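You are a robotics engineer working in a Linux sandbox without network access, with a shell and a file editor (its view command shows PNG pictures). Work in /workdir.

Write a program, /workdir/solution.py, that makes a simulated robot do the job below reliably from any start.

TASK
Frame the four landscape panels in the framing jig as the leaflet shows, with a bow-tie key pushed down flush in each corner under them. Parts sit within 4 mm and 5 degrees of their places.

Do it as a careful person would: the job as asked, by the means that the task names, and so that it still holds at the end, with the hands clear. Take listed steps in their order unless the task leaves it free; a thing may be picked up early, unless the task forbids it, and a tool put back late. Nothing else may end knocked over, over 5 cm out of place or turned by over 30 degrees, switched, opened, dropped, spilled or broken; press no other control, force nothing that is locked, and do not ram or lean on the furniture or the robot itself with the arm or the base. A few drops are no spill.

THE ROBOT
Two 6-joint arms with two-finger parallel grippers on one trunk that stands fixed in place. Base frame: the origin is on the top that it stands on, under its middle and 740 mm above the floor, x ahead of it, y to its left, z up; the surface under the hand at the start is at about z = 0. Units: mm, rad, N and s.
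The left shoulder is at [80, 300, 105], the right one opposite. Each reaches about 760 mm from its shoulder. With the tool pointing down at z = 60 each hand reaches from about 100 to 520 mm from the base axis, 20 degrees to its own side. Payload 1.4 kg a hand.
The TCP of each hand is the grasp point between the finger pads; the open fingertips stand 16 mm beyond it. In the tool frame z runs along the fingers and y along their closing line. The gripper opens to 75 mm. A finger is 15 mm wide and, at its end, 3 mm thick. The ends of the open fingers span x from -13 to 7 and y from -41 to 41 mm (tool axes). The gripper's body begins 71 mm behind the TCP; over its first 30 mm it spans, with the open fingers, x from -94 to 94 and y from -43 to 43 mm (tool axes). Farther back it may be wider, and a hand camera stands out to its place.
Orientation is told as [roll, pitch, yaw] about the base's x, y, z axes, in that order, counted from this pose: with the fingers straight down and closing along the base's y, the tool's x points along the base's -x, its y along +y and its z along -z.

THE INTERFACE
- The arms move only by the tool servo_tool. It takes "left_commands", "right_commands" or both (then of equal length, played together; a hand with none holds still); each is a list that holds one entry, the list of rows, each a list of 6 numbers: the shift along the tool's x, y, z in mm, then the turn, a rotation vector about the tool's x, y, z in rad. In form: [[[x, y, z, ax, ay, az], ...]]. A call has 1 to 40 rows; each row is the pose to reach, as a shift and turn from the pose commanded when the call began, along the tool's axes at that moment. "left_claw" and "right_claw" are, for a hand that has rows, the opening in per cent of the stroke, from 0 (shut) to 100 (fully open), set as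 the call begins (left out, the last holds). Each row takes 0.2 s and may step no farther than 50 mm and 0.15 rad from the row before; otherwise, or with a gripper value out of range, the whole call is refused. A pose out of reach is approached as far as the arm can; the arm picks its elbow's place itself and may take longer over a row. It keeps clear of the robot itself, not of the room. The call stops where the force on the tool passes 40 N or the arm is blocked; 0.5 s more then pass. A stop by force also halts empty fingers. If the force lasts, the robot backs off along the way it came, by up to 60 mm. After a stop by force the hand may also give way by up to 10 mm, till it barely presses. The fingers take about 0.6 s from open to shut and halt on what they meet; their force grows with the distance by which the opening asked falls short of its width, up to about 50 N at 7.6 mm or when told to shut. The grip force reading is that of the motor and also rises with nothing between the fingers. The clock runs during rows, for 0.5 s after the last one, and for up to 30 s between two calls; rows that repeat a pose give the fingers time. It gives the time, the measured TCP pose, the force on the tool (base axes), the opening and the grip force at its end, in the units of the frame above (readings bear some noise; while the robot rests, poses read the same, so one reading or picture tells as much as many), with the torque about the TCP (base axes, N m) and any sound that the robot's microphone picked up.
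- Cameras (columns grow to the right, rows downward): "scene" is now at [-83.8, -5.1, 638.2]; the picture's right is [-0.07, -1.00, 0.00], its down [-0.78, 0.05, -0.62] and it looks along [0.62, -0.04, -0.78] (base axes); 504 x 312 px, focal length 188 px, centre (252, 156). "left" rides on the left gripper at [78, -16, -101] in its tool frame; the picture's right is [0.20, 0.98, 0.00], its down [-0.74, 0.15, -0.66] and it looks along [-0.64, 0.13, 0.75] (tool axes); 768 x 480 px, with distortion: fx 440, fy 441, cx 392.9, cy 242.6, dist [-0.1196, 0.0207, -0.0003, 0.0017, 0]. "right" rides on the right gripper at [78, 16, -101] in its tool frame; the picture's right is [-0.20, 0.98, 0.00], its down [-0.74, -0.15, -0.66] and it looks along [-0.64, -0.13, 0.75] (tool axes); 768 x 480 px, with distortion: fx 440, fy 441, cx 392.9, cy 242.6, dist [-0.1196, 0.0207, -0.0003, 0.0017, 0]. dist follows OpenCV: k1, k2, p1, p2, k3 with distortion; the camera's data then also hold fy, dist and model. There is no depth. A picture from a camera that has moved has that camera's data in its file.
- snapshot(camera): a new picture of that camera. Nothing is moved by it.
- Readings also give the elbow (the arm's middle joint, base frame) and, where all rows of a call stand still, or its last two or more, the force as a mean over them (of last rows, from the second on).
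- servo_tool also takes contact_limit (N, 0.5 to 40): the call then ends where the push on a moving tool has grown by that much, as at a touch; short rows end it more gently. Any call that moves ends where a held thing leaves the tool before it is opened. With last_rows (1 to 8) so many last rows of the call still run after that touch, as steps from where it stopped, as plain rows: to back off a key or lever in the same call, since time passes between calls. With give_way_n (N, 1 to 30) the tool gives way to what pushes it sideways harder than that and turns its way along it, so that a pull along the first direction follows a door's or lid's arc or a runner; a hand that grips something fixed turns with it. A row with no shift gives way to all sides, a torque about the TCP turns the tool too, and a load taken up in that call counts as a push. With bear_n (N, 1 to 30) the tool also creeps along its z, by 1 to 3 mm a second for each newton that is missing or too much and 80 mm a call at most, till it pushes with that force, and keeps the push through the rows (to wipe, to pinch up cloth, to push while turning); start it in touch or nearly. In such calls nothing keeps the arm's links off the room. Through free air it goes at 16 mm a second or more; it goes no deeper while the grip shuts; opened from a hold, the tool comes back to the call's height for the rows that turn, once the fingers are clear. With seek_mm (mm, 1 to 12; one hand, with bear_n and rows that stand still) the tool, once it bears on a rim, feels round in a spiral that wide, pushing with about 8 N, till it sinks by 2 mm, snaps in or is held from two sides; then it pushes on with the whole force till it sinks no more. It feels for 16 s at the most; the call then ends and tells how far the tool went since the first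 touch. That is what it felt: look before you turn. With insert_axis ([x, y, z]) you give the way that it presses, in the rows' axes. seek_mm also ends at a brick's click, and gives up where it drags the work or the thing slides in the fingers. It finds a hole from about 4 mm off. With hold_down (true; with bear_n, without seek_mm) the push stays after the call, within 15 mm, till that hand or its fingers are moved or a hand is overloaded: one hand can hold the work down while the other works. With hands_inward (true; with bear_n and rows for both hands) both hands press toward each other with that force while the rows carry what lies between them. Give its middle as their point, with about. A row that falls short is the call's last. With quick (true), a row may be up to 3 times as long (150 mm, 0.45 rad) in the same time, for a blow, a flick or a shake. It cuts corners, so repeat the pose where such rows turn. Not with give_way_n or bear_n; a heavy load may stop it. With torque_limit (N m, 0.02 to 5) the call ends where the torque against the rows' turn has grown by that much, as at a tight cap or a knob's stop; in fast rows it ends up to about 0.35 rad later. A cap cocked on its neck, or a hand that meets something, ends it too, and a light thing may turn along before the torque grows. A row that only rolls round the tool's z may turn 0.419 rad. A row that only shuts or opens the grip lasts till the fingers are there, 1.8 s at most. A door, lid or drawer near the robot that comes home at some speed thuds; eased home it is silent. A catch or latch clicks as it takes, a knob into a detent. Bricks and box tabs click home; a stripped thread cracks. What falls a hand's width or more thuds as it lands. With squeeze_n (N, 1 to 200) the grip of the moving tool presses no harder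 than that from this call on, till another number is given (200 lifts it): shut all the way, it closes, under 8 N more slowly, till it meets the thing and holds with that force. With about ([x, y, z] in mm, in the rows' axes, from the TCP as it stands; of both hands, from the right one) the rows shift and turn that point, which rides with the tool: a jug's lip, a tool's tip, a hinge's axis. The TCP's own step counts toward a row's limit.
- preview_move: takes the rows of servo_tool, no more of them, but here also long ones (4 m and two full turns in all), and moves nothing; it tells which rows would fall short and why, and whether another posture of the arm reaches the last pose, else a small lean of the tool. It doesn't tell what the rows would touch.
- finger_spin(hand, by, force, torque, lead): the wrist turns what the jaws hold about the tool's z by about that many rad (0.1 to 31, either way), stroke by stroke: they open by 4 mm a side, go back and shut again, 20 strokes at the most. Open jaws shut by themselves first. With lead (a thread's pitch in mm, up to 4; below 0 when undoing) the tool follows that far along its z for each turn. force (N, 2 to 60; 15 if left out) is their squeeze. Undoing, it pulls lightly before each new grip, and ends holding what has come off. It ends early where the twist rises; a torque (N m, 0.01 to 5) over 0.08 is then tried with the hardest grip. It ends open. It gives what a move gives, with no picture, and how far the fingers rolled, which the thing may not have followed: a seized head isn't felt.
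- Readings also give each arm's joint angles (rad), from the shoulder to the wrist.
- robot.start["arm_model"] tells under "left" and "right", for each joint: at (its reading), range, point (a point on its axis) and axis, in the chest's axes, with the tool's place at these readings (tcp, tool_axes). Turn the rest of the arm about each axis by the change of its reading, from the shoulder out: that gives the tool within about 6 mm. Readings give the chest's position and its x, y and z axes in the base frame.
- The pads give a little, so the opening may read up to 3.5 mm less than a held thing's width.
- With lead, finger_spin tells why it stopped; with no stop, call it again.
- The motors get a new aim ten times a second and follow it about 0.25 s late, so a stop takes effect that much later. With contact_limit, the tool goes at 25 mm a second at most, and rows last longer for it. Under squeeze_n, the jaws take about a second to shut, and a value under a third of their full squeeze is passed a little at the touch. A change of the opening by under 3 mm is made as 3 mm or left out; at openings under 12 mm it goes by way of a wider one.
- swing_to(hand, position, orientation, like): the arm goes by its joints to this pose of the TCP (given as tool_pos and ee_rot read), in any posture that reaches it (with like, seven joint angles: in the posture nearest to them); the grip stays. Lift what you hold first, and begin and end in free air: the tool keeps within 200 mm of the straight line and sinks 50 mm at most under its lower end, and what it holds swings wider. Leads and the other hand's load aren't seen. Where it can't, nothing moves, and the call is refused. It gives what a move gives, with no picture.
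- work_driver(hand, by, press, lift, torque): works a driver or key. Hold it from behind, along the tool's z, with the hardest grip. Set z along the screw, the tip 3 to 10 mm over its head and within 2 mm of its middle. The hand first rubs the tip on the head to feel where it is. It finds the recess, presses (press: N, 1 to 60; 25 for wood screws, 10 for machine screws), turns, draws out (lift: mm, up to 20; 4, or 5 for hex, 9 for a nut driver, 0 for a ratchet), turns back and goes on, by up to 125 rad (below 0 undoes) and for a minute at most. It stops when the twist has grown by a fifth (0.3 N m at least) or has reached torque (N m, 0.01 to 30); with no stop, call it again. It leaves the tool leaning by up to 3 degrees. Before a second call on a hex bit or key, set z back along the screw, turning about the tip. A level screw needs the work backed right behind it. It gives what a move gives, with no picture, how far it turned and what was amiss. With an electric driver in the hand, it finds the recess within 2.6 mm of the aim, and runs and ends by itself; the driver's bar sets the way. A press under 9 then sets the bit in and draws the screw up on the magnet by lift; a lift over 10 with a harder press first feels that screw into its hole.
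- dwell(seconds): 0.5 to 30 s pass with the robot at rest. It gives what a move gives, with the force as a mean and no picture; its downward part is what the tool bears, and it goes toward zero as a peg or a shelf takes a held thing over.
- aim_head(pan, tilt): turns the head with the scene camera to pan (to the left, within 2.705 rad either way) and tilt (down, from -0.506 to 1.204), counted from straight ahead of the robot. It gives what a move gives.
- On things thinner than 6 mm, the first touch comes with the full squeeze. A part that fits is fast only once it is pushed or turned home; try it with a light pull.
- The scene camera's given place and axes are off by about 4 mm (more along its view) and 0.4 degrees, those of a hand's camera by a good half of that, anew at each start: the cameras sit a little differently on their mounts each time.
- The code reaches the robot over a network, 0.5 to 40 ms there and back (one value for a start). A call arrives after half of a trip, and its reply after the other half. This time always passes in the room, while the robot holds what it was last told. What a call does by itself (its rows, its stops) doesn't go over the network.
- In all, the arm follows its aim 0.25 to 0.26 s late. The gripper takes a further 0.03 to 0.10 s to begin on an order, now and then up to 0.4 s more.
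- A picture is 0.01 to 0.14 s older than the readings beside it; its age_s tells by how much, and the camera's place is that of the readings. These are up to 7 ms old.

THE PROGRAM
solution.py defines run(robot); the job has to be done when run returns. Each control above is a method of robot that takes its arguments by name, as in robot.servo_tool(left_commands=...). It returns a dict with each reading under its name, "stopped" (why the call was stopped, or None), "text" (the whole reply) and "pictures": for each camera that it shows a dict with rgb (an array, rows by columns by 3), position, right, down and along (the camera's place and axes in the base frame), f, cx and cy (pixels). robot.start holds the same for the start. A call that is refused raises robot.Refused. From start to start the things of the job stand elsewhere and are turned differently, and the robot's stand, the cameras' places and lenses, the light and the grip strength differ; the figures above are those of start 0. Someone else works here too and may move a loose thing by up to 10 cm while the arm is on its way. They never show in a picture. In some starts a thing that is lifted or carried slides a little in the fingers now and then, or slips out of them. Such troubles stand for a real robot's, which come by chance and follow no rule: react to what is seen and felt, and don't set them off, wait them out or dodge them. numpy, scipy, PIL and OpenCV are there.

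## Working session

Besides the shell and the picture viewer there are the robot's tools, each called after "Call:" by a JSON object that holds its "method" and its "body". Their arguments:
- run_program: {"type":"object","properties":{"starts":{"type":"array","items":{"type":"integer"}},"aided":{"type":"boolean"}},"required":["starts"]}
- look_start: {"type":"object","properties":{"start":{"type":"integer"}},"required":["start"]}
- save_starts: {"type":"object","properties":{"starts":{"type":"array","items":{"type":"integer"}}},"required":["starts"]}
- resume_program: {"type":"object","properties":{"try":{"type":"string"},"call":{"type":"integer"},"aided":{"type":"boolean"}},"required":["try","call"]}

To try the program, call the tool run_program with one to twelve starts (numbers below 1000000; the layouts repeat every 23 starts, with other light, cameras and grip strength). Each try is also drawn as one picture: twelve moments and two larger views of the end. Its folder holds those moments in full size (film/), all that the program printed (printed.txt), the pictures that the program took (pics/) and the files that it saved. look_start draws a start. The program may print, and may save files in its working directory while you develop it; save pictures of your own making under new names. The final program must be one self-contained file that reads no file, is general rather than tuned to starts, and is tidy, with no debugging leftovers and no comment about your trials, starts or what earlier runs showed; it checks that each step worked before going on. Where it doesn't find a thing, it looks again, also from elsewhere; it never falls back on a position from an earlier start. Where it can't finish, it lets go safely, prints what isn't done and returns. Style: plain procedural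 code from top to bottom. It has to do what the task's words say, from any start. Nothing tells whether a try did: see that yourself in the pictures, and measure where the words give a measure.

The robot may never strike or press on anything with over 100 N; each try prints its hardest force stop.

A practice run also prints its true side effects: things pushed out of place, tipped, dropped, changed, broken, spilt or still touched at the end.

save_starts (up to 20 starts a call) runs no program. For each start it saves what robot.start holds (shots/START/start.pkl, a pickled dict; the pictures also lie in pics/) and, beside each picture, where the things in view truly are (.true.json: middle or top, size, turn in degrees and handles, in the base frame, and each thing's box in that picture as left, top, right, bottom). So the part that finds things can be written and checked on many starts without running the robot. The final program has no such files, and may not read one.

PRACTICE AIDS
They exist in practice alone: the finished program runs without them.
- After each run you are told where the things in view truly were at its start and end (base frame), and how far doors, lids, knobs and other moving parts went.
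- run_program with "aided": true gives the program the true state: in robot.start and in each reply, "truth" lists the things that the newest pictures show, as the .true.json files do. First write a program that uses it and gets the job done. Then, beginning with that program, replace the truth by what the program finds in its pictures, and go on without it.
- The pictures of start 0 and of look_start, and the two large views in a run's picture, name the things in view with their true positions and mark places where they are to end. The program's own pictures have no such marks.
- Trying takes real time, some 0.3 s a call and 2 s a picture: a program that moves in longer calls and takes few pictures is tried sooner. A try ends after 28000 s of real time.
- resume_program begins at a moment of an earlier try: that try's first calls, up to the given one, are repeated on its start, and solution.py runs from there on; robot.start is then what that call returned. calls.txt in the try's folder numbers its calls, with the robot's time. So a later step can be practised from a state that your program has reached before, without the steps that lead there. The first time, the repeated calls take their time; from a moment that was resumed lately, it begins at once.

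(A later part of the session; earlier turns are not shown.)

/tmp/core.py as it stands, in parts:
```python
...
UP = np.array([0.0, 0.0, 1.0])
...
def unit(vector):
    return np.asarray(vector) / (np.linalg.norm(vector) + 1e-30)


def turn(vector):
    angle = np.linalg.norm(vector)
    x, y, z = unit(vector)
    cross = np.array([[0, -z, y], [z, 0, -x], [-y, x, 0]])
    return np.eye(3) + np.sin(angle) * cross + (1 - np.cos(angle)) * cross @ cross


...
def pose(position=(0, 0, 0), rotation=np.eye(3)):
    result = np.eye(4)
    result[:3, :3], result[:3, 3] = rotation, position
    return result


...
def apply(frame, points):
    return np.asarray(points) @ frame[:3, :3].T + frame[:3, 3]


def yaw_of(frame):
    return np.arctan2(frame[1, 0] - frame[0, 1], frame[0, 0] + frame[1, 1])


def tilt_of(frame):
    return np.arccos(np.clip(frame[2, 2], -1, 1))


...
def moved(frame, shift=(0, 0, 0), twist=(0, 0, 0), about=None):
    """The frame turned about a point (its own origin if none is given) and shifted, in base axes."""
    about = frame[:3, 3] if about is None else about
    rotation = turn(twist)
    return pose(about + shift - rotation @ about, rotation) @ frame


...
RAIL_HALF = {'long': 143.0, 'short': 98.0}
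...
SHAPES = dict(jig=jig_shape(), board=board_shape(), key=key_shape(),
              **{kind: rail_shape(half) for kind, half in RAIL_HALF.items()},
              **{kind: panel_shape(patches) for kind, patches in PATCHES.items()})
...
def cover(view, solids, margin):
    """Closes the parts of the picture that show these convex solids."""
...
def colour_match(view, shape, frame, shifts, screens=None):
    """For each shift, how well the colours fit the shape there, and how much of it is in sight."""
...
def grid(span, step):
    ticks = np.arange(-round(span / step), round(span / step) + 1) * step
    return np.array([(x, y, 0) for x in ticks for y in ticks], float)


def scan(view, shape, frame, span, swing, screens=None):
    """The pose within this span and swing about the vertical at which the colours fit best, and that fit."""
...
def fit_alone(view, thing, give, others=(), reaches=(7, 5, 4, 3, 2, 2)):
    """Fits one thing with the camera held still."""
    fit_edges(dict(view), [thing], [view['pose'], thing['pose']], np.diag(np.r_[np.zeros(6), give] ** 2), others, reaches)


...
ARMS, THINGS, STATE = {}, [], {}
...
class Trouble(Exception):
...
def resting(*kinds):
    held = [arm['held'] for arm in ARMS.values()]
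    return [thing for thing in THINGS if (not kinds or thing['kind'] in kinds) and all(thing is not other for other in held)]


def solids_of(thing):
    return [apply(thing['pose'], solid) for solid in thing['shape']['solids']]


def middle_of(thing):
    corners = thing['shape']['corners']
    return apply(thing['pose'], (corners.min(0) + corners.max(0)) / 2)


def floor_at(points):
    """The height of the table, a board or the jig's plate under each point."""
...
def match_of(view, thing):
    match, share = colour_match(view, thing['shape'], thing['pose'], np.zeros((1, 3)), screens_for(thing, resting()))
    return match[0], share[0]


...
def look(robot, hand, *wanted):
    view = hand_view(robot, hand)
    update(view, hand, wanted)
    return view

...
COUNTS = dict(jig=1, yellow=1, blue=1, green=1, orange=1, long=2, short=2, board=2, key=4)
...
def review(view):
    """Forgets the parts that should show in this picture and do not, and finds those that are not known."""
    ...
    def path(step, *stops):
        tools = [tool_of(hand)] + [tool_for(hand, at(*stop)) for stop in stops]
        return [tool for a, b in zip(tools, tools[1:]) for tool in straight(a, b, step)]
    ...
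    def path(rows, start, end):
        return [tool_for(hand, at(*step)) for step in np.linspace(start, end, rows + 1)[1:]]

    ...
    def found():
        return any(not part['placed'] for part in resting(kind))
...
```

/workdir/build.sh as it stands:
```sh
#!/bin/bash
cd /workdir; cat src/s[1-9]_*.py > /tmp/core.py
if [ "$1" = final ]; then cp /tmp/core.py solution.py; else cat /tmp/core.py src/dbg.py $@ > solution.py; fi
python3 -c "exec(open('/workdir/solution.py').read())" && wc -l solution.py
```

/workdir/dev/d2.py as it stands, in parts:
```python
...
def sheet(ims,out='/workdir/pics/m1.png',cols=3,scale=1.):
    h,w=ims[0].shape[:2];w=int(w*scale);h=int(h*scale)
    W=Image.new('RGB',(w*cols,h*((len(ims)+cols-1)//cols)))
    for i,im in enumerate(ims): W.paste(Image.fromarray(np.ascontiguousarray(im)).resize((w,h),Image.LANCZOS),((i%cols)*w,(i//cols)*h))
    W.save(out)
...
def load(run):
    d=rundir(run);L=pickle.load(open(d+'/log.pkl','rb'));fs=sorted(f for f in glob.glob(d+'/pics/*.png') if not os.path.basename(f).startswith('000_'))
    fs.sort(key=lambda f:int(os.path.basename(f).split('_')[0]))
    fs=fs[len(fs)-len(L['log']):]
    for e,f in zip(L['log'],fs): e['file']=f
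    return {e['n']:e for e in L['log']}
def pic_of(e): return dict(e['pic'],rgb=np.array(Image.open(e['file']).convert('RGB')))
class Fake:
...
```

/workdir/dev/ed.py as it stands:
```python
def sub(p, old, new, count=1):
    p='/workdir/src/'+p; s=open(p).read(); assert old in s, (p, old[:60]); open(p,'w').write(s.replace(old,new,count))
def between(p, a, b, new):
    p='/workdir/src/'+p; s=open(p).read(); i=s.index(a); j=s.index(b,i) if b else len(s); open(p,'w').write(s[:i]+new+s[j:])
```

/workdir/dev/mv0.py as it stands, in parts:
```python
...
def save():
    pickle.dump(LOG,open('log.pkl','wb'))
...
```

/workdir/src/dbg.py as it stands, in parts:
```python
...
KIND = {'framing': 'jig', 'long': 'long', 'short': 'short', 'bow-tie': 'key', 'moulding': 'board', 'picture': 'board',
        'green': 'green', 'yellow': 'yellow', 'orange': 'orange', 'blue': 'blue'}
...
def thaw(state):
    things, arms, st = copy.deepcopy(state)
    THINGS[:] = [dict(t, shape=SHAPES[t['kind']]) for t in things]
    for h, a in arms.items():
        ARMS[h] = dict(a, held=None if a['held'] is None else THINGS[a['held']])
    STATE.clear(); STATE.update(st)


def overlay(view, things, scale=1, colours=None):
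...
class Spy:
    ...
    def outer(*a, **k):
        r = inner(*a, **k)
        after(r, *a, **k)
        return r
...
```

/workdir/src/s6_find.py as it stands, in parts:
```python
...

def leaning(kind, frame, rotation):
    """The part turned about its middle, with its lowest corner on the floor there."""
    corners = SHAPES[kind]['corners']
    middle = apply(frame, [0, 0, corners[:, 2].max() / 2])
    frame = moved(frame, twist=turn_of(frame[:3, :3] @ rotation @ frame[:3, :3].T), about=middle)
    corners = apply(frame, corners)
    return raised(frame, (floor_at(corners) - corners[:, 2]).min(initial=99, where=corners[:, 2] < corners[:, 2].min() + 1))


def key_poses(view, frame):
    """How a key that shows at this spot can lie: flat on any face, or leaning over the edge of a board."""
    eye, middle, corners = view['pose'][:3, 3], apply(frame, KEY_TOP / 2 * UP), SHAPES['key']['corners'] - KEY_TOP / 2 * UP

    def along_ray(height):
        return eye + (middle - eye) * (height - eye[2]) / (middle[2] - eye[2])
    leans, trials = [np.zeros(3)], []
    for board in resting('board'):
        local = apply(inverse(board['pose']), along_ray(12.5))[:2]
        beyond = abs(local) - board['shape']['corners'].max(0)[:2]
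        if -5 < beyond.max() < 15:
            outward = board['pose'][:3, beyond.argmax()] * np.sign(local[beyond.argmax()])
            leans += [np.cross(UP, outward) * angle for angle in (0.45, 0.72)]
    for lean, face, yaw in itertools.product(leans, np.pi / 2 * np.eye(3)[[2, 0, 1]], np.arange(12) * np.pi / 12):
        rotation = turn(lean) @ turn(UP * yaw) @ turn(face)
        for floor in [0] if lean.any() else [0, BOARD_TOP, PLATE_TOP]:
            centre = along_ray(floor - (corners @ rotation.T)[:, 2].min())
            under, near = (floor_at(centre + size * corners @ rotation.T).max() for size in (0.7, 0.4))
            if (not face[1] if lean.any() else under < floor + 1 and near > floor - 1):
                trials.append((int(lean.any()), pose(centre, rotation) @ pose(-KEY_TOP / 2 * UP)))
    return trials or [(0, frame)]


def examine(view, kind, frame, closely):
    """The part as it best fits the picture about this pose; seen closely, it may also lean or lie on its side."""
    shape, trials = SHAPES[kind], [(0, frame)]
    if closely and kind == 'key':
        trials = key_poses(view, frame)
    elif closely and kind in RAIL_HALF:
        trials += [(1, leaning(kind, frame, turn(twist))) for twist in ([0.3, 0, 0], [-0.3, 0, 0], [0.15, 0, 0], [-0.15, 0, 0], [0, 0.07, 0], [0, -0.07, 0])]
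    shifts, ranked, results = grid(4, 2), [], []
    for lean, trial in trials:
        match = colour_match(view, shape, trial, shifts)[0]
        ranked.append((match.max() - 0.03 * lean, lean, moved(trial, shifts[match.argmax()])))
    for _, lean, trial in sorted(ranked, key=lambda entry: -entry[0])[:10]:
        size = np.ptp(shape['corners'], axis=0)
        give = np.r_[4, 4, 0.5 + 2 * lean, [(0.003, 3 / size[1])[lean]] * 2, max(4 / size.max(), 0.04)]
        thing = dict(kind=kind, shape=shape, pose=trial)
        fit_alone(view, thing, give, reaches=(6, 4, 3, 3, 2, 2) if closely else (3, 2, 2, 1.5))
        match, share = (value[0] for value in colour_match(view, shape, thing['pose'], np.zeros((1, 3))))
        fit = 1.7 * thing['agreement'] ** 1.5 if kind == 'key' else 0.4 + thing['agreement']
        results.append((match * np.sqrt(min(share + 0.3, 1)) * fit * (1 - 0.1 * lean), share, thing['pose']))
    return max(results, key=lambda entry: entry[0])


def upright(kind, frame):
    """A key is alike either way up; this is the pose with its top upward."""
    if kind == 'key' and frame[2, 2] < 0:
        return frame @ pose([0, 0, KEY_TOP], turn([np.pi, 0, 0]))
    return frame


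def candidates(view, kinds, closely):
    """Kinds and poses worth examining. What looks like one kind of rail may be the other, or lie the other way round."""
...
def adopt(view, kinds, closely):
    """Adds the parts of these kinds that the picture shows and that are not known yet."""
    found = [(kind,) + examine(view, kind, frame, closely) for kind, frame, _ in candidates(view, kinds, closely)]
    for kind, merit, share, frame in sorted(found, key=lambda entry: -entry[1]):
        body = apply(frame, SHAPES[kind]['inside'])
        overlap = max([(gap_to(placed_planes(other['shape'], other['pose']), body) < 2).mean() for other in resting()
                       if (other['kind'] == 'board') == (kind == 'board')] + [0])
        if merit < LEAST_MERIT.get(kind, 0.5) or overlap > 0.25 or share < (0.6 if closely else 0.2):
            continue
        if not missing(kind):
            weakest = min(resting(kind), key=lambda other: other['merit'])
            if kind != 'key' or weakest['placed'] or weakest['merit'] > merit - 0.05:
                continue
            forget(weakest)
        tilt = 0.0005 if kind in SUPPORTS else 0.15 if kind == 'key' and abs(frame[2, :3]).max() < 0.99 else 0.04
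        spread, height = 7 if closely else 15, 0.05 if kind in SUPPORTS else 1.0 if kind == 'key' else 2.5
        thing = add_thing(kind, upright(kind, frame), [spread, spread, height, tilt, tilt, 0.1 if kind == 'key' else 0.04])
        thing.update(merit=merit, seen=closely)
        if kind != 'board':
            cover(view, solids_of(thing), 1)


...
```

```bash
cd /workdir && cat > dev/t50.py <<'EOF'
exec(open('/workdir/dev/d2.py').read())
import re
def cases(kinds):
    out=[]
    for f in sorted(glob.glob('/workdir/runs/030_*/dbg.txt')):
        run=f.split('/')[3]; k=0
        for l in open(f):
            m=re.match(r'\s*\S+ LANDED (\d+) (\w+) \[(.*)\] tilt (\S+) yaw (\S+)',l)
            if m:
                k+=1
                if m[2] in kinds: out.append(dict(run=run,n=int(m[1]),kind=m[2],centre=np.array(eval(m[3])),tilt=float(m[4]),yaw=float(m[5]),second=k%2==0))
    return out
LOGS={}
def entry(c):
    if c['run'] not in LOGS:
        d='/workdir/runs/'+c['run'];L=pickle.load(open(d+'/log.pkl','rb'));fs=sorted((f for f in glob.glob(d+'/pics/*.png') if not os.path.basename(f).startswith('000_')),key=lambda f:int(os.path.basename(f).split('_')[0]))
        for e,f in zip(L['log'],fs[len(fs)-len(L['log']):]): e['file']=f
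        LOGS[c['run']]={e['n']:e for e in L['log']}
    return LOGS[c['run']][c['n']]
if __name__=='__main__':
    cs=[c for c in cases(sys.argv[1].split(',')) if not c['second'] and c['tilt']>=float(sys.argv[2])]
    ims=[]
    for c in cs[:16]:
        im=Image.fromarray(pic_of(entry(c))['rgb'][::-1,::-1].copy());ImageDraw.Draw(im).text((10,10),'%s #%d t%d'%(c['run'][4:],c['n'],c['tilt']),fill=(255,0,0),font_size=28);ims.append(np.array(im))
    sheet(ims,cols=4,scale=0.55)
EOF
python3 dev/t50.py short,long 7
```

```text
(no output)
```

View /workdir/pics/m1.png

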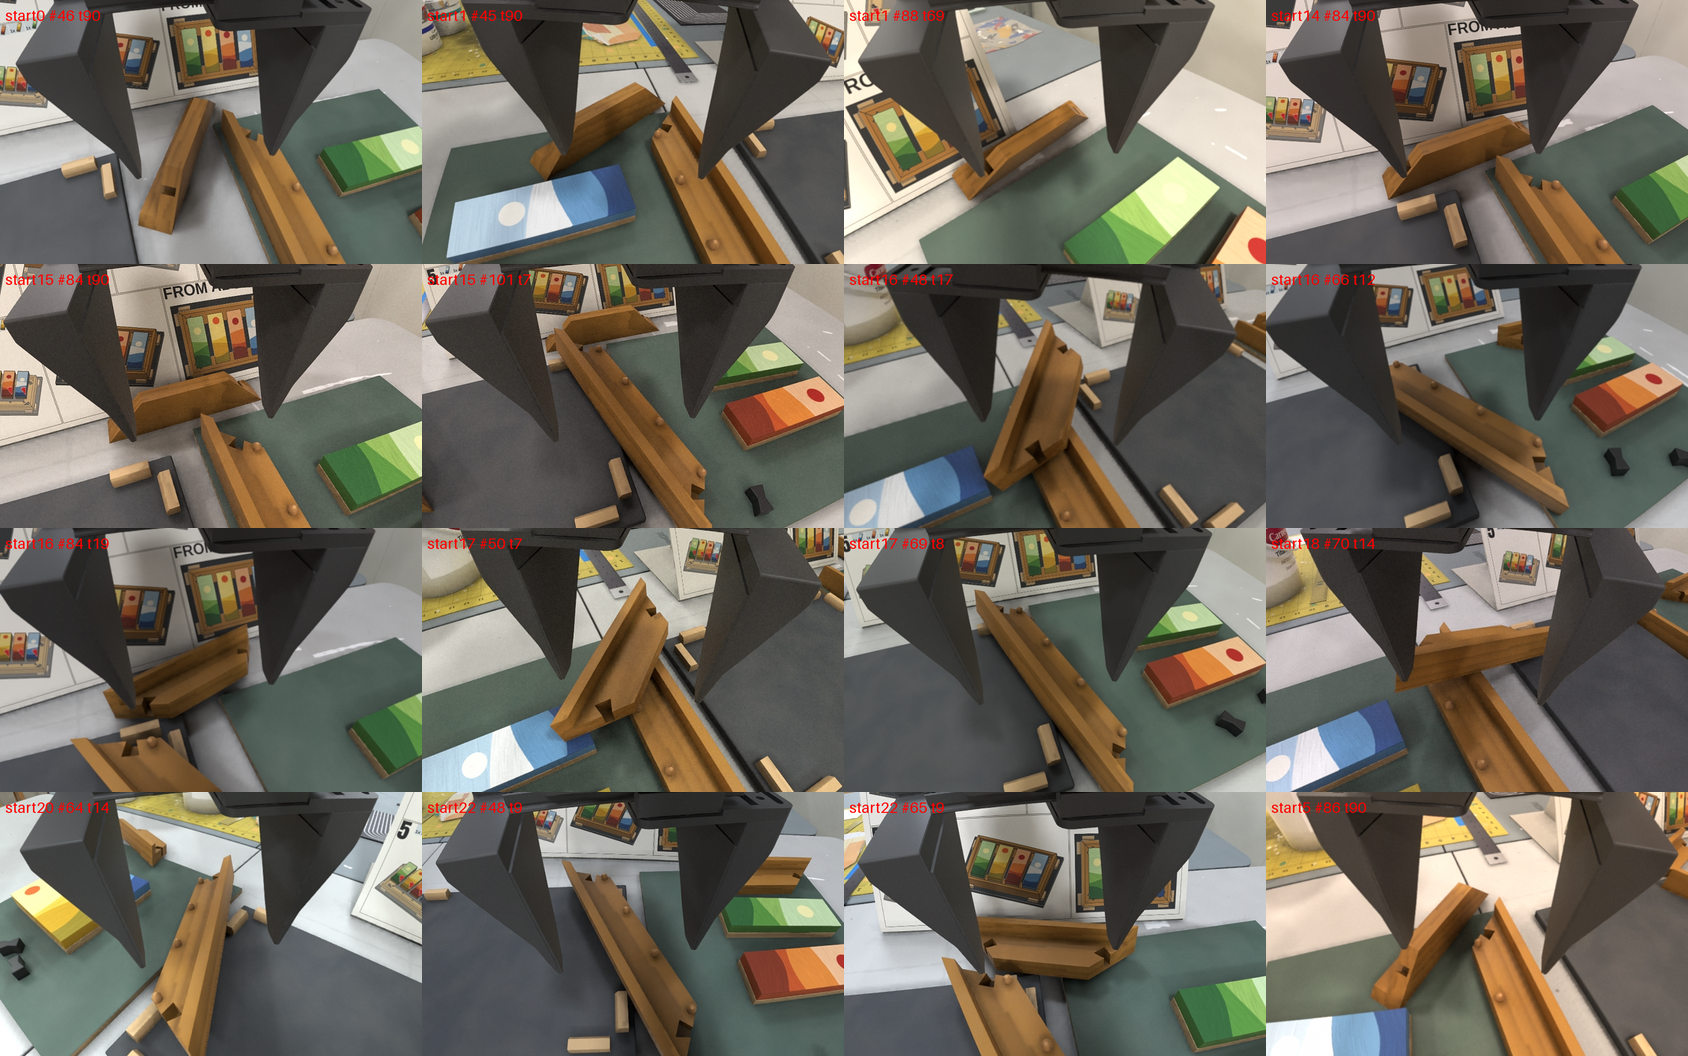

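```bash
cd /workdir && ./build.sh >/dev/null && cat > dev/t51.py <<'EOF'
exec(open('/workdir/dev/t50.py').read().split("if __name__")[0])
# offline: does review() find dropped parts?   usage: t51.py kinds part nparts
import time
def test(c):
    e=entry(c);thaw(e['state'])
    view=look(Fake(e),e['camera']); old=list(THINGS); t0=time.time()
    review(view)
    new=[t for t in resting(c['kind']) if all(t is not o for o in old)]
    t=min(new,key=lambda t:np.linalg.norm(middle_of(t)-c['centre']),default=None)
    others=[(u['kind'],middle_of(u).round().tolist()) for u in THINGS if all(u is not o for o in old) and u is not t]
    if t is None: return 'NONE',None,view,time.time()-t0,others
    d=middle_of(t)-c['centre'];tilt=np.degrees(tilt_of(t['pose']))
    dt=tilt-c['tilt'] if c['kind']!='key' else min(abs(tilt-c['tilt']),abs(180-tilt-c['tilt']))
    ok=np.linalg.norm(d[:2])<9 and abs(d[2])<6 and abs(dt)<7
    return ('ok  ' if ok else 'BAD ')+'d%s tilt %.0f merit %.2f'%(d.round(),tilt,t['merit']),t,view,time.time()-t0,others
if __name__=='__main__':
    cs=cases(sys.argv[1].split(','));k,n=int(sys.argv[2]),int(sys.argv[3]);cs=cs[len(cs)*k//n:len(cs)*(k+1)//n];good=0;T=0;ims=[]
    for c in cs:
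        r,t,view,dt,others=test(c);good+=r.startswith('ok');T+=dt
        if not r.startswith('ok') or os.environ.get('ALL'):
            print(c['run'][4:],c['n'],c['kind'],'z%d t%d:'%(c['centre'][2],c['tilt']),r,'%.1fs'%dt,others or '',flush=True)
            im=Image.fromarray(overlay(view,resting())[::-1,::-1].copy());ImageDraw.Draw(im).text((10,10),'%s #%d t%d'%(c['run'][4:],c['n'],c['tilt']),fill=(255,0,0),font_size=28);im.save('/tmp/bad_%s_%s_%d.png'%(c['kind'],c['run'][4:],c['n']))
    print('good',good,'of',len(cs),'mean time %.1f'%(T/len(cs)))
EOF
cat > dev/both.sh <<'EOF'
#!/bin/bash
cd /workdir; rm -f /tmp/bad_*.png; export OMP_NUM_THREADS=1 OPENBLAS_NUM_THREADS=1
python3 dev/t51.py $1 0 2 > /tmp/o0.txt 2>&1 & python3 dev/t51.py $1 1 2 > /tmp/o1.txt 2>&1; wait; cat /tmp/o0.txt /tmp/o1.txt | cut -c1-${W:-150}
EOF
chmod +x dev/both.sh; time dev/both.sh short,long
```

```text
start0 46 short z24 t90: NONE 2.5s 
start0 48 short z24 t90: NONE 2.5s 
start1 45 short z33 t90: NONE 1.5s 
start1 47 short z33 t90: NONE 1.6s 
start1 64 long z40 t4: BAD d[  3. -10.  -9.] tilt 3 merit 0.61 2.2s 
start1 88 short z29 t69: BAD d[ 6. 10. -8.] tilt 12 merit 0.60 1.6s 
start1 90 short z29 t69: NONE 1.6s 
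start1 105 long z36 t6: BAD d[ 11.  -1. -10.] tilt 2 merit 0.58 2.5s 
start1 107 long z36 t6: NONE 2.5s 
start14 84 short z24 t90: NONE 1.8s 
start14 86 short z24 t90: NONE 1.9s 
start14 103 long z29 t2: NONE 2.4s [('short', [249.0, -377.0, 27.0])]
start15 84 short z24 t90: NONE 1.4s 
start15 86 short z24 t90: BAD d[ 4. -6. -6.] tilt 0 merit 0.57 1.8s 
start15 101 long z37 t7: BAD d[ 0. -7. -6.] tilt 6 merit 0.88 3.1s 
start15 103 long z37 t7: BAD d[-69. -21.  -2.] tilt 8 merit 0.75 2.3s 
start16 48 short z64 t17: NONE 2.5s 
start16 50 short z64 t17: BAD d[-109.   14.  -37.] tilt 0 merit 0.70 3.8s 
start16 66 long z37 t12: NONE 2.8s 
start17 50 short z61 t7: BAD d[-114.   -6.  -34.] tilt 0 merit 0.60 3.7s [('blue', [341.0, 211.0, 21.0])]
start17 52 short z61 t7: BAD d[-111.   -6.  -34.] tilt 0 merit 0.79 3.3s 
start17 69 long z38 t8: BAD d[-61. -16.  -2.] tilt 7 merit 0.68 2.8s 
start17 71 long z38 t8: BAD d[-80. -24.  -7.] tilt 7 merit 0.74 2.5s 
good 17 of 40 mean time 2.6
start18 70 short z61 t14: BAD d[-109.   35.  -34.] tilt 0 merit 0.56 3.2s 
start18 72 short z61 t14: BAD d[-104.   35.  -34.] tilt 0 merit 0.70 4.2s 
start2 87 short z27 t0: BAD d[-10.  -5.  -1.] tilt 0 merit 0.98 3.8s 
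start2 89 short z27 t0: BAD d[-10.  -4.   0.] tilt 0 merit 0.84 3.8s [('green', [349.0, -471.0, 21.0])]
start2 104 long z40 t5: BAD d[-9. -2.  0.] tilt 5 merit 0.87 3.1s 
start20 66 long z40 t14: BAD d[ 1.  8. -9.] tilt 12 merit 0.77 2.3s 
start22 50 long z38 t9: BAD d[15. -1. -0.] tilt 9 merit 0.65 4.2s 
start22 84 long z39 t5: BAD d[-23.   9.  -0.] tilt 4 merit 0.77 3.3s 
start4 45 short z27 t0: BAD d[12. -5. -2.] tilt 0 merit 0.95 1.9s 
start4 47 short z27 t0: BAD d[11. -4. -1.] tilt 0 merit 0.81 1.8s 
start4 62 long z40 t3: BAD d[12. -3.  0.] tilt 3 merit 0.90 2.6s 
start4 64 long z40 t3: BAD d[12. -4.  1.] tilt 3 merit 0.83 2.2s 
start4 81 short z27 t0: BAD d[16. -3. -0.] tilt 0 merit 0.86 1.9s 
start4 83 short z27 t0: BAD d[16. -3. -0.] tilt 0 merit 0.90 2.0s 
start4 99 long z32 t0: BAD d[  2. -15.   0.] tilt 0 merit 0.92 3.1s 
start4 101 long z32 t0: BAD d[15. -2.  0.] tilt 0 merit 1.05 2.7s 
start5 86 short z33 t90: NONE 3.2s 
start5 88 short z33 t90: NONE 4.4s [('blue', [330.0, 267.0, 21.0])]
start5 106 long z35 t6: BAD d[41. 11. -2.] tilt 6 merit 0.63 3.9s 
good 21 of 40 mean time 3.2
real	2m23.315s
user	4m19.125s
sys	0m1.149s
```

```bash
cd /workdir && cat > /tmp/p.py <<'EOF'
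exec(open('/workdir/dev/ed.py').read())
between('s6_find.py', 'def leaning(kind, frame, rotation):', 'def key_poses(view, frame):', '''def fallen_poses(view, kind, frame):
    """For each roll about its length, the slopes and heights at which a rail or a panel that shows like this fits the colours best."""
    shape, eye, rail = SHAPES[kind], view['pose'][:3, 3], kind in RAIL_HALF
    axis, middle = np.eye(3)[int(not rail)], shape['corners'].max(0) * UP / 2
    ends = apply(frame, middle + np.outer([1, -1], axis * shape['corners'].max(0)))
    shifts = np.array([along * axis + across * np.cross(UP, axis) for along in range(-24, 25, 6) for across in (-6, -3, 0, 3, 6)])
    trials = []
    for roll in (0, 0.25, -0.25, 0.5, -0.5) + (1.2, np.pi / 2) * rail:
        ranked = []
        for lifts in itertools.product((-8, 0, 9, 20, 34, 48), repeat=2):
            a, b = ends + (ends - eye) * (np.array(lifts) / (ends - eye)[:, 2])[:, None]
            slope = turn(np.cross(frame[:3, :3] @ axis, unit(a - b)))
            trial = pose((a + b) / 2, slope @ frame[:3, :3] @ turn(roll * axis)) @ pose(-middle)
            corners = apply(trial, shape['corners'])
            if -7 < (corners[:, 2] - floor_at(corners)).min() < 28:
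                match = colour_match(view, shape, trial, shifts @ frame[:3, :3].T)[0]
                ranked.append((match.max(), moved(trial, frame[:3, :3] @ shifts[match.argmax()])))
        trials += [(1, trial) for _, trial in sorted(ranked, key=lambda entry: -entry[0])[:3]]
    return trials


''')
between('s6_find.py', 'def examine(view, kind, frame, closely):', 'def upright(kind, frame):', '''def examine(view, kind, trials, closely):
    """The best fit to the picture from these poses, of which some are free to lean: its merit, its share in sight and its pose."""
    shape, shifts, ranked, results = SHAPES[kind], grid(4, 2), [], []
    size = np.ptp(shape['corners'], axis=0)
    for lean, trial in trials:
        match = colour_match(view, shape, trial, shifts)[0]
        ranked.append((match.max() - 0.03 * lean, lean, moved(trial, shifts[match.argmax()])))
    for _, lean, trial in sorted(ranked, key=lambda entry: -entry[0])[:10 if kind == 'key' else None]:
        give = np.r_[4, 4, 0.5 + lean * min(size.max() / 12, 5), [(0.003, 3 / size.min())[lean]] * 2, max(4 / size.max(), 0.04)]
        thing = dict(kind=kind, shape=shape, pose=trial)
        for reaches in [(6, 4, 3, 3, 2, 2)] * (1 + (lean and kind != 'key')) if closely else [(3, 2, 2, 1.5)]:
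            fit_alone(view, thing, give, reaches=reaches)
        match, share = (value[0] for value in colour_match(view, shape, thing['pose'], np.zeros((1, 3))))
        fit = 1.7 * thing['agreement'] ** 1.5 if kind == 'key' else 0.4 + thing['agreement']
        results.append((match * np.sqrt(min(share + 0.3, 1)) * fit * (1 - 0.1 * lean), share, thing['pose']))
    return max(results, key=lambda entry: entry[0], default=(0, 0, None))


''')
sub('s6_find.py', '''    found = [(kind,) + examine(view, kind, frame, closely) for kind, frame, _ in candidates(view, kinds, closely)]
''', '''    found = []
    for kind, frame, _ in candidates(view, kinds, closely):
        found.append((kind,) + examine(view, kind, key_poses(view, frame) if kind == 'key' else [(0, frame)], closely))
        if closely and kind != 'key':
            found.append((kind,) + examine(view, kind, fallen_poses(view, kind, frame), closely))
''')
EOF
python3 /tmp/p.py && ./build.sh && python3 - <<'EOF'
s=open('/workdir/dev/t51.py').read()
s=s.replace("d=middle_of(t)-c['centre'];","""offs=[min((middle_of(u)-v['centre'] for v in e['truth'] if KIND.get(v['name'].split()[0])==u['kind']),key=np.linalg.norm,default=None) for u in old if u['kind']!='board']
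    offs=[o for o in offs if o is not None and np.linalg.norm(o)<30]
    d=middle_of(t)-c['centre']-(np.median(offs,axis=0)*[1,1,0] if offs else 0);""")
s=s.replace("merit %.2f'%(d.round(),tilt,t['merit'])","merit %.2f agr %.2f'%(d.round(),tilt,t['merit'],t.get('agr',0))")
open('/workdir/dev/t51.py','w').write(s)
EOF
time dev/both.sh short,long
```

```text
2098 solution.py
start0 48 short z24 t90: NONE 8.5s 
start1 45 short z33 t90: BAD d[ 0. 11.  1.] tilt 41 merit 0.56 agr 0.00 4.2s 
start1 47 short z33 t90: NONE 4.4s 
start1 88 short z29 t69: BAD d[-3. 12. -6.] tilt 26 merit 0.65 agr 0.00 4.6s 
start1 90 short z29 t69: BAD d[-4.  7. -6.] tilt 26 merit 0.61 agr 0.00 4.2s 
start1 107 long z36 t6: NONE 8.4s 
start14 84 short z24 t90: BAD d[ -2. -27.   5.] tilt 36 merit 0.56 agr 0.00 4.7s 
start14 103 long z29 t2: NONE 6.7s [('short', [249.0, -377.0, 27.0])]
start15 86 short z24 t90: BAD d[-12.  -3.  11.] tilt 11 merit 0.66 agr 0.00 4.4s 
start15 103 long z37 t7: BAD d[-49. -12.  -4.] tilt 6 merit 0.76 agr 0.00 9.3s 
start16 48 short z64 t17: NONE 9.3s 
start16 50 short z64 t17: BAD d[-112.   16.  -37.] tilt 0 merit 0.70 agr 0.00 11.7s [('blue', [348.0, 222.0, 27.0])]
start17 50 short z61 t7: BAD d[-105.   -5.  -34.] tilt 0 merit 0.60 agr 0.00 12.0s [('blue', [341.0, 211.0, 21.0])]
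start17 52 short z61 t7: BAD d[-102.   -4.  -34.] tilt 0 merit 0.79 agr 0.00 10.3s 
start17 69 long z38 t8: BAD d[-3. 18. 33.] tilt 68 merit 0.59 agr 0.00 9.9s [('long', [270.0, -327.0, 42.0])]
good 25 of 40 mean time 8.1
start18 70 short z61 t14: BAD d[ 24. -31. -27.] tilt 37 merit 0.61 agr 0.00 7.7s 
start18 72 short z61 t14: BAD d[-99.  36. -34.] tilt 0 merit 0.70 agr 0.00 10.6s 
start20 66 long z40 t14: BAD d[  3.  11. -10.] tilt 12 merit 0.77 agr 0.00 7.5s 
start5 86 short z33 t90: NONE 9.1s 
start5 88 short z33 t90: BAD d[-41.   7.  22.] tilt 43 merit 0.56 agr 0.00 10.0s [('blue', [330.0, 267.0, 21.0])]
good 35 of 40 mean time 9.5
real	6m31.301s
user	12m1.836s
sys	0m1.053s
```

```bash
cd /workdir && cat > dev/bad.py <<'EOF'
exec(open('/workdir/dev/d2.py').read())
fs=sorted(glob.glob('/tmp/bad_*.png'));k=int(sys.argv[1]) if len(sys.argv)>1 else 0
sheet([np.array(Image.open(f))[60:,60:-60] for f in fs[k:k+12]],cols=4,scale=0.7)
EOF
python3 - <<'EOF'
s=open('/workdir/dev/t51.py').read().replace('.text((10,10)','.text((70,70)');open('/workdir/dev/t51.py','w').write(s)
EOF
ls /tmp/bad_*; python3 dev/bad.py 3
```

```text
/tmp/bad_long_start14_103.png
/tmp/bad_long_start15_103.png
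/tmp/bad_long_start17_69.png
/tmp/bad_long_start1_107.png
/tmp/bad_long_start20_66.png
/tmp/bad_short_start0_48.png
/tmp/bad_short_start14_84.png
/tmp/bad_short_start15_86.png
/tmp/bad_short_start16_48.png
/tmp/bad_short_start16_50.png
/tmp/bad_short_start17_50.png
/tmp/bad_short_start17_52.png
/tmp/bad_short_start18_70.png
/tmp/bad_short_start18_72.png
/tmp/bad_short_start1_45.png
/tmp/bad_short_start1_47.png
/tmp/bad_short_start1_88.png
/tmp/bad_short_start1_90.png
/tmp/bad_short_start5_86.png
/tmp/bad_short_start5_88.png
```

View /workdir/pics/m1.png

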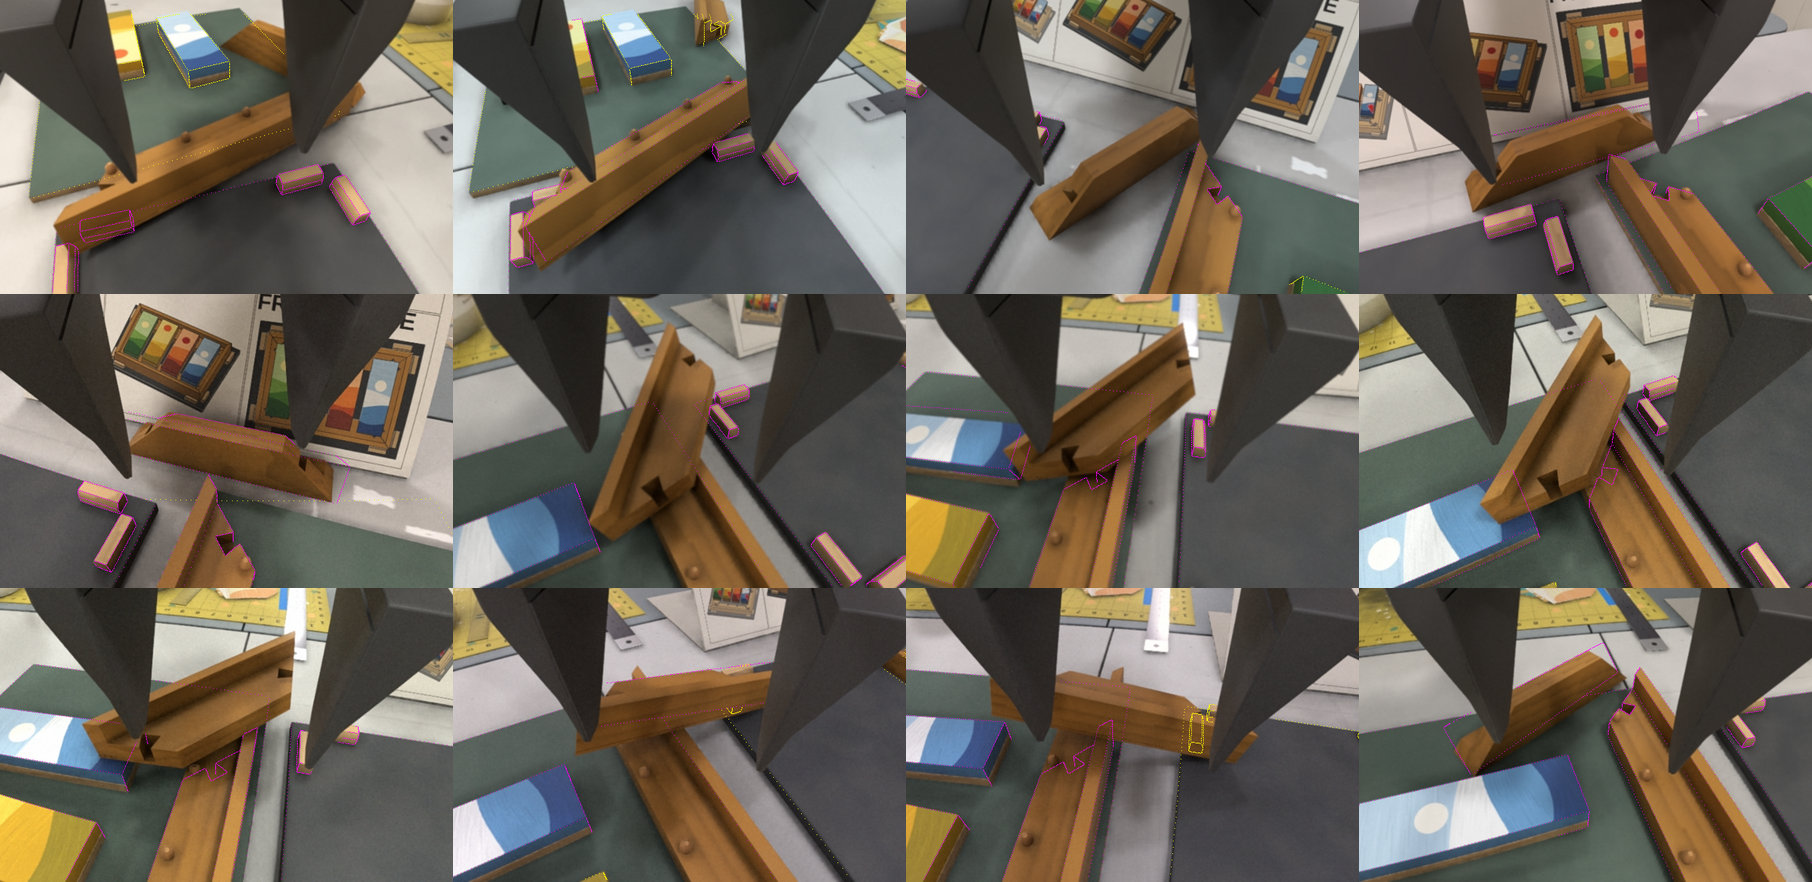

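```bash
cd /workdir && cat > dev/t52.py <<'EOF'
exec(open('/workdir/dev/t50.py').read().split("if __name__")[0])
# trace candidates for one case: t52.py start:n ...
ims=[]
for a in sys.argv[1:]:
    s,n=a.split(':');c=[c for c in cases(list(COUNTS)) if c['run']=='030_start'+s and c['n']==int(n)][0]
    e=entry(c);thaw(e['state']);view=look(Fake(e),e['camera'])
    print(a,c['kind'],c['centre'],c['tilt'],c['yaw'],[(t['kind'],t['seen'],round(t.get('agreement',0),2)) for t in resting() if match_of(view,t)[1]>0.2])
    view=dict(view)
    for thing in resting():
        if thing['kind']!='board': cover(view,solids_of(thing)[thing['kind']=='jig':],1)
    kinds=tuple(RAIL_HALF) if c['kind'] in RAIL_HALF else (c['kind'],)
    for kind,frame,m in candidates(view,kinds,True):
        T=fallen_poses(view,kind,frame);rs=[examine(view,kind,[t],True) for t in T]
        if not rs: continue
        r=max(rs,key=lambda r:r[0]);th=dict(kind=kind,shape=SHAPES[kind],pose=r[2])
        print('  ',kind,frame[:3,3].round(),'%.0f m%.2f'%(np.degrees(yaw_of(frame)),m),'->',' '.join('%.2f'%r[0] for r in rs),middle_of(th).round(),'t%.0f share %.2f'%(np.degrees(tilt_of(r[2])),r[1]))
    if c['tilt']>80:
      for f in (0,np.pi):
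        P=pose(c['centre'],turn(UP*(np.radians(c['yaw'])+f))@turn([np.pi/2,0,0]))@pose([0,0,-18]);th=dict(kind=c['kind'],shape=SHAPES[c['kind']],pose=P)
        th['pose']=scan(view,th['shape'],P,20,0.05)[0]
        for _ in range(2): fit_alone(view,th,[4,4,3,.1,.1,.05])
        print('   truth',middle_of(th).round(),'agr %.2f'%th['agreement'],colour_match(view,th['shape'],th['pose'],np.zeros((1,3))));ims.append(overlay(view,[th])[::-1,::-1][100:400,150:650])
if ims: sheet(ims,cols=2,scale=1.6)
EOF
python3 dev/t52.py 0:48 15:86 5:86
```

```text
0:48 short [ 439. -316.   24.] 90.0 148.0 [('jig', True, np.float32(0.83)), ('long', True, np.float32(0.92))]
   short [ 450. -317.    0.] -38 m0.51 -> 0.29 0.29 0.27 0.23 0.22 0.22 0.31 0.32 0.31 0.18 0.20 0.18 0.35 0.38 0.45 0.23 0.22 0.23 0.29 0.28 0.31 [ 425. -316.   39.] t31 share 0.96
   long [ 481. -345.    0.] -41 m0.50 -> 0.26 0.25 0.24 0.19 0.19 0.20 0.30 0.29 0.29 0.17 0.17 0.17 0.28 0.28 0.29 0.20 0.21 0.19 0.23 0.18 0.23 [ 482. -343.   16.] t16 share 0.69
   long [ 428. -305.    0.] -35 m0.43 -> 0.25 0.24 0.23 0.19 0.19 0.27 0.29 0.34 0.31 0.19 0.19 0.17 0.45 0.47 0.39 0.20 0.20 0.20 0.25 0.24 0.24 [ 444. -323.   29.] t32 share 0.76
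   short [ 426. -299.    0.] -27 m0.50 -> 0.26 0.25 0.24 0.21 0.21 0.20 0.31 0.30 0.30 0.21 0.21 0.19 0.35 0.36 0.36 0.21 0.22 0.21 0.25 0.27 0.29 [ 432. -313.   26.] t37 share 0.99
   short [ 433. -330.    0.] 153 m0.41 -> 0.19 0.19 0.21 0.23 0.22 0.21 0.21 0.20 0.20 0.21 0.22 0.19 0.23 0.23 0.22 0.36 0.37 0.34 0.22 0.23 0.25 [ 433. -329.   35.] t69 share 0.93
   long [ 388. -283.    0.] -24 m0.40 -> 0.19 0.17 0.17 0.14 0.15 0.15 0.20 0.21 0.20 0.14 0.13 0.13 0.24 0.24 0.23 0.16 0.16 0.16 0.20 0.20 0.19 [ 376. -294.   40.] t33 share 0.89
   short [ 476. -335.    0.] -47 m0.43 -> 0.22 0.21 0.21 0.19 0.19 0.20 0.21 0.22 0.21 0.17 0.15 0.14 0.23 0.24 0.23 0.20 0.20 0.19 0.21 0.22 0.21 [ 439. -328.   48.] t29 share 0.84
   long [ 509. -376.    0.] -47 m0.40 -> 0.20 0.21 0.20 0.16 0.17 0.18 0.21 0.22 0.21 0.15 0.15 0.16 0.21 0.20 0.21 0.15 0.15 0.18 0.17 0.17 0.18 [ 472. -368.   44.] t15 share 0.74
   short [ 468. -356.    0.] 139 m0.35 -> 0.15 0.15 0.17 0.15 0.16 0.15 0.16 0.16 0.17 0.14 0.16 0.15 0.16 0.17 0.16 0.29 0.28 0.31 0.34 0.31 0.30 [ 425. -328.   50.] t90 share 0.84
   truth [ 440. -321.   24.] agr 0.84 (array([0.59]), array([0.97]))
   truth [ 441. -325.   21.] agr 0.28 (array([0.55]), array([0.95]))
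15:86 short [ 497. -347.   24.] 90.0 90.0 [('jig', True, np.float32(0.92)), ('board', False, np.float32(0.73))]
   short [ 501. -354.    0.] -91 m0.68 -> 0.58 0.59 0.55 0.46 0.46 0.45 0.56 0.66 0.61 0.45 0.43 0.44 0.65 0.45 0.50 0.38 0.39 0.37 0.47 0.50 0.46 [ 489. -352.   35.] t11 share 0.96
   long [ 501. -318.    0.] -91 m0.67 -> 0.54 0.53 0.54 0.39 0.39 0.39 0.44 0.55 0.48 0.37 0.36 0.37 0.50 0.56 0.33 0.30 0.36 0.34 0.40 0.37 0.34 [ 492. -305.   26.] t29 share 0.73
   long [ 495. -313.    0.] 86 m0.58 -> 0.34 0.36 0.35 0.40 0.39 0.42 0.35 0.33 0.33 0.36 0.36 0.36 0.37 0.29 0.36 0.38 0.35 0.37 0.72 0.52 0.42 [ 496. -309.   23.] t90 share 0.69
   short [ 483. -285.    0.] -37 m0.46 -> 0.26 0.22 0.24 0.19 0.20 0.21 0.24 0.25 0.25 0.15 0.15 0.16 0.22 0.20 0.22 0.16 0.16 0.16 0.16 0.18 0.17 [ 475. -302.   35.] t13 share 0.81
   long [ 512. -319.    0.] -42 m0.33 -> 0.16 0.17 0.15 0.16 0.15 0.15 0.17 0.15 0.16 0.13 0.12 0.12 0.16 0.10 0.14 0.15 0.14 0.16 0.18 0.17 0.16 [ 503. -338.   30.] t88 share 0.80
   short [ 488. -294.    0.] 148 m0.32 -> 0.18 0.17 0.17 0.20 0.19 0.19 0.15 0.16 0.17 0.21 0.19 0.21 0.10 0.11 0.11 0.21 0.20 0.20 0.19 0.19 0.20 [ 482. -297.   30.] t69 share 0.80
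   truth [ 496. -354.   23.] agr 0.95 (array([0.72]), array([0.99]))
   truth [ 495. -355.   20.] agr 0.39 (array([0.69]), array([0.99]))
5:86 short [430. 140.  33.] 90.0 133.0 [('long', True, np.float32(0.9)), ('board', True, np.float32(0.62)), ('blue', False, np.float32(0.4))]
   long [395. 178.   9.] -37 m0.56 -> 0.26 0.25 0.27 0.20 0.21 0.22 0.30 0.32 0.31 0.21 0.20 0.20 0.39 0.39 0.31 0.23 0.22 0.23 0.28 0.29 0.28 [386. 189.  30.] t33 share 0.68
   short [360. 210.   9.] -38 m0.54 -> 0.25 0.22 0.24 0.21 0.19 0.20 0.24 0.23 0.26 0.18 0.19 0.17 0.32 0.33 0.34 0.15 0.14 0.13 0.19 0.17 0.18 [351. 212.  36.] t32 share 0.47
   short [422. 167.   9.] -39 m0.54 -> 0.28 0.25 0.26 0.22 0.24 0.22 0.29 0.33 0.29 0.23 0.23 0.20 0.35 0.37 0.37 0.25 0.23 0.26 0.34 0.31 0.28 [407. 170.  32.] t33 share 0.91
   short [469. 122.   0.] -68 m0.45 -> 0.21 0.20 0.21 0.17 0.18 0.16 0.20 0.22 0.20 0.13 0.13 0.13 0.22 0.24 0.21 0.18 0.17 0.17 0.21 0.22 0.19 [448. 132.  29.] t32 share 0.86
   short [465. 123.   0.] 113 m0.39 -> 0.17 0.18 0.16 0.19 0.16 0.18 0.15 0.17 0.16 0.22 0.20 0.21 0.16 0.15 0.14 0.24 0.25 0.23 0.25 0.22 0.23 [460. 139.  20.] t92 share 0.84
   long [439. 168.   0.] -61 m0.33 -> 0.14 0.16 0.15 0.16 0.14 0.13 0.17 0.17 0.14 0.11 0.13 0.11 0.12 0.17 0.16 0.16 0.15 0.15 0.17 0.18 0.17 [410. 161.  39.] t95 share 0.85
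   short [373. 212.   9.] -53 m0.42 -> 0.25 0.19 0.24 0.19 0.18 0.18 0.22 0.20 0.17 0.16 0.16 0.18 0.26 0.26 0.25 0.10 0.10 0.11 0.13 0.14 0.13 [360. 217.  34.] t31 share 0.53
   short [326. 275.   9.] -53 m0.42 -> 0.13 0.13 0.16 0.16 0.20 0.16 0.24 0.13 0.25 0.13 0.17 0.16 0.23 0.23 0.23 0.09 0.08 0.08 0.09 0.09 0.10 [338. 231.  56.] t15 share 0.42
   long [350. 249.   9.] -58 m0.41 -> 0.14 0.16 0.14 0.13 0.15 0.14 0.18 0.18 0.18 0.12 0.12 0.13 0.20 0.21 0.19 0.10 0.10 0.10 0.13 0.11 0.13 [341. 246.  44.] t29 share 0.41
   short [472. 182.   0.] 18 m0.43 -> 0.13 0.14 0.14 0.13 0.14 0.12 0.12 0.11 0.11 0.13 0.13 0.12 0.13 0.14 0.13 0.14 0.15 0.16 0.19 0.18 0.17 [467. 185.  36.] t88 share 0.13
   short [460. 177.   0.] -164 m0.42 -> 0.17 0.15 0.16 0.15 0.15 0.13 0.17 0.17 0.18 0.14 0.15 0.15 0.18 0.33 0.19 0.16 0.16 0.17 0.20 0.18 0.19 [453. 167.  25.] t44 share 0.39
   long [504. 194.   0.] -161 m0.41 -> 0.14 0.12 0.12 0.13 0.14 0.13 0.14 0.15 0.14 0.12 0.13 0.15 0.17 0.17 0.20 0.15 0.14 0.14 0.15 0.16 0.16 [495. 185.  27.] t35 share 0.21
   truth [431. 143.  33.] agr 0.88 (array([0.68]), array([0.99]))
   truth [427. 139.  33.] agr 0.34 (array([0.61]), array([0.93]))
```

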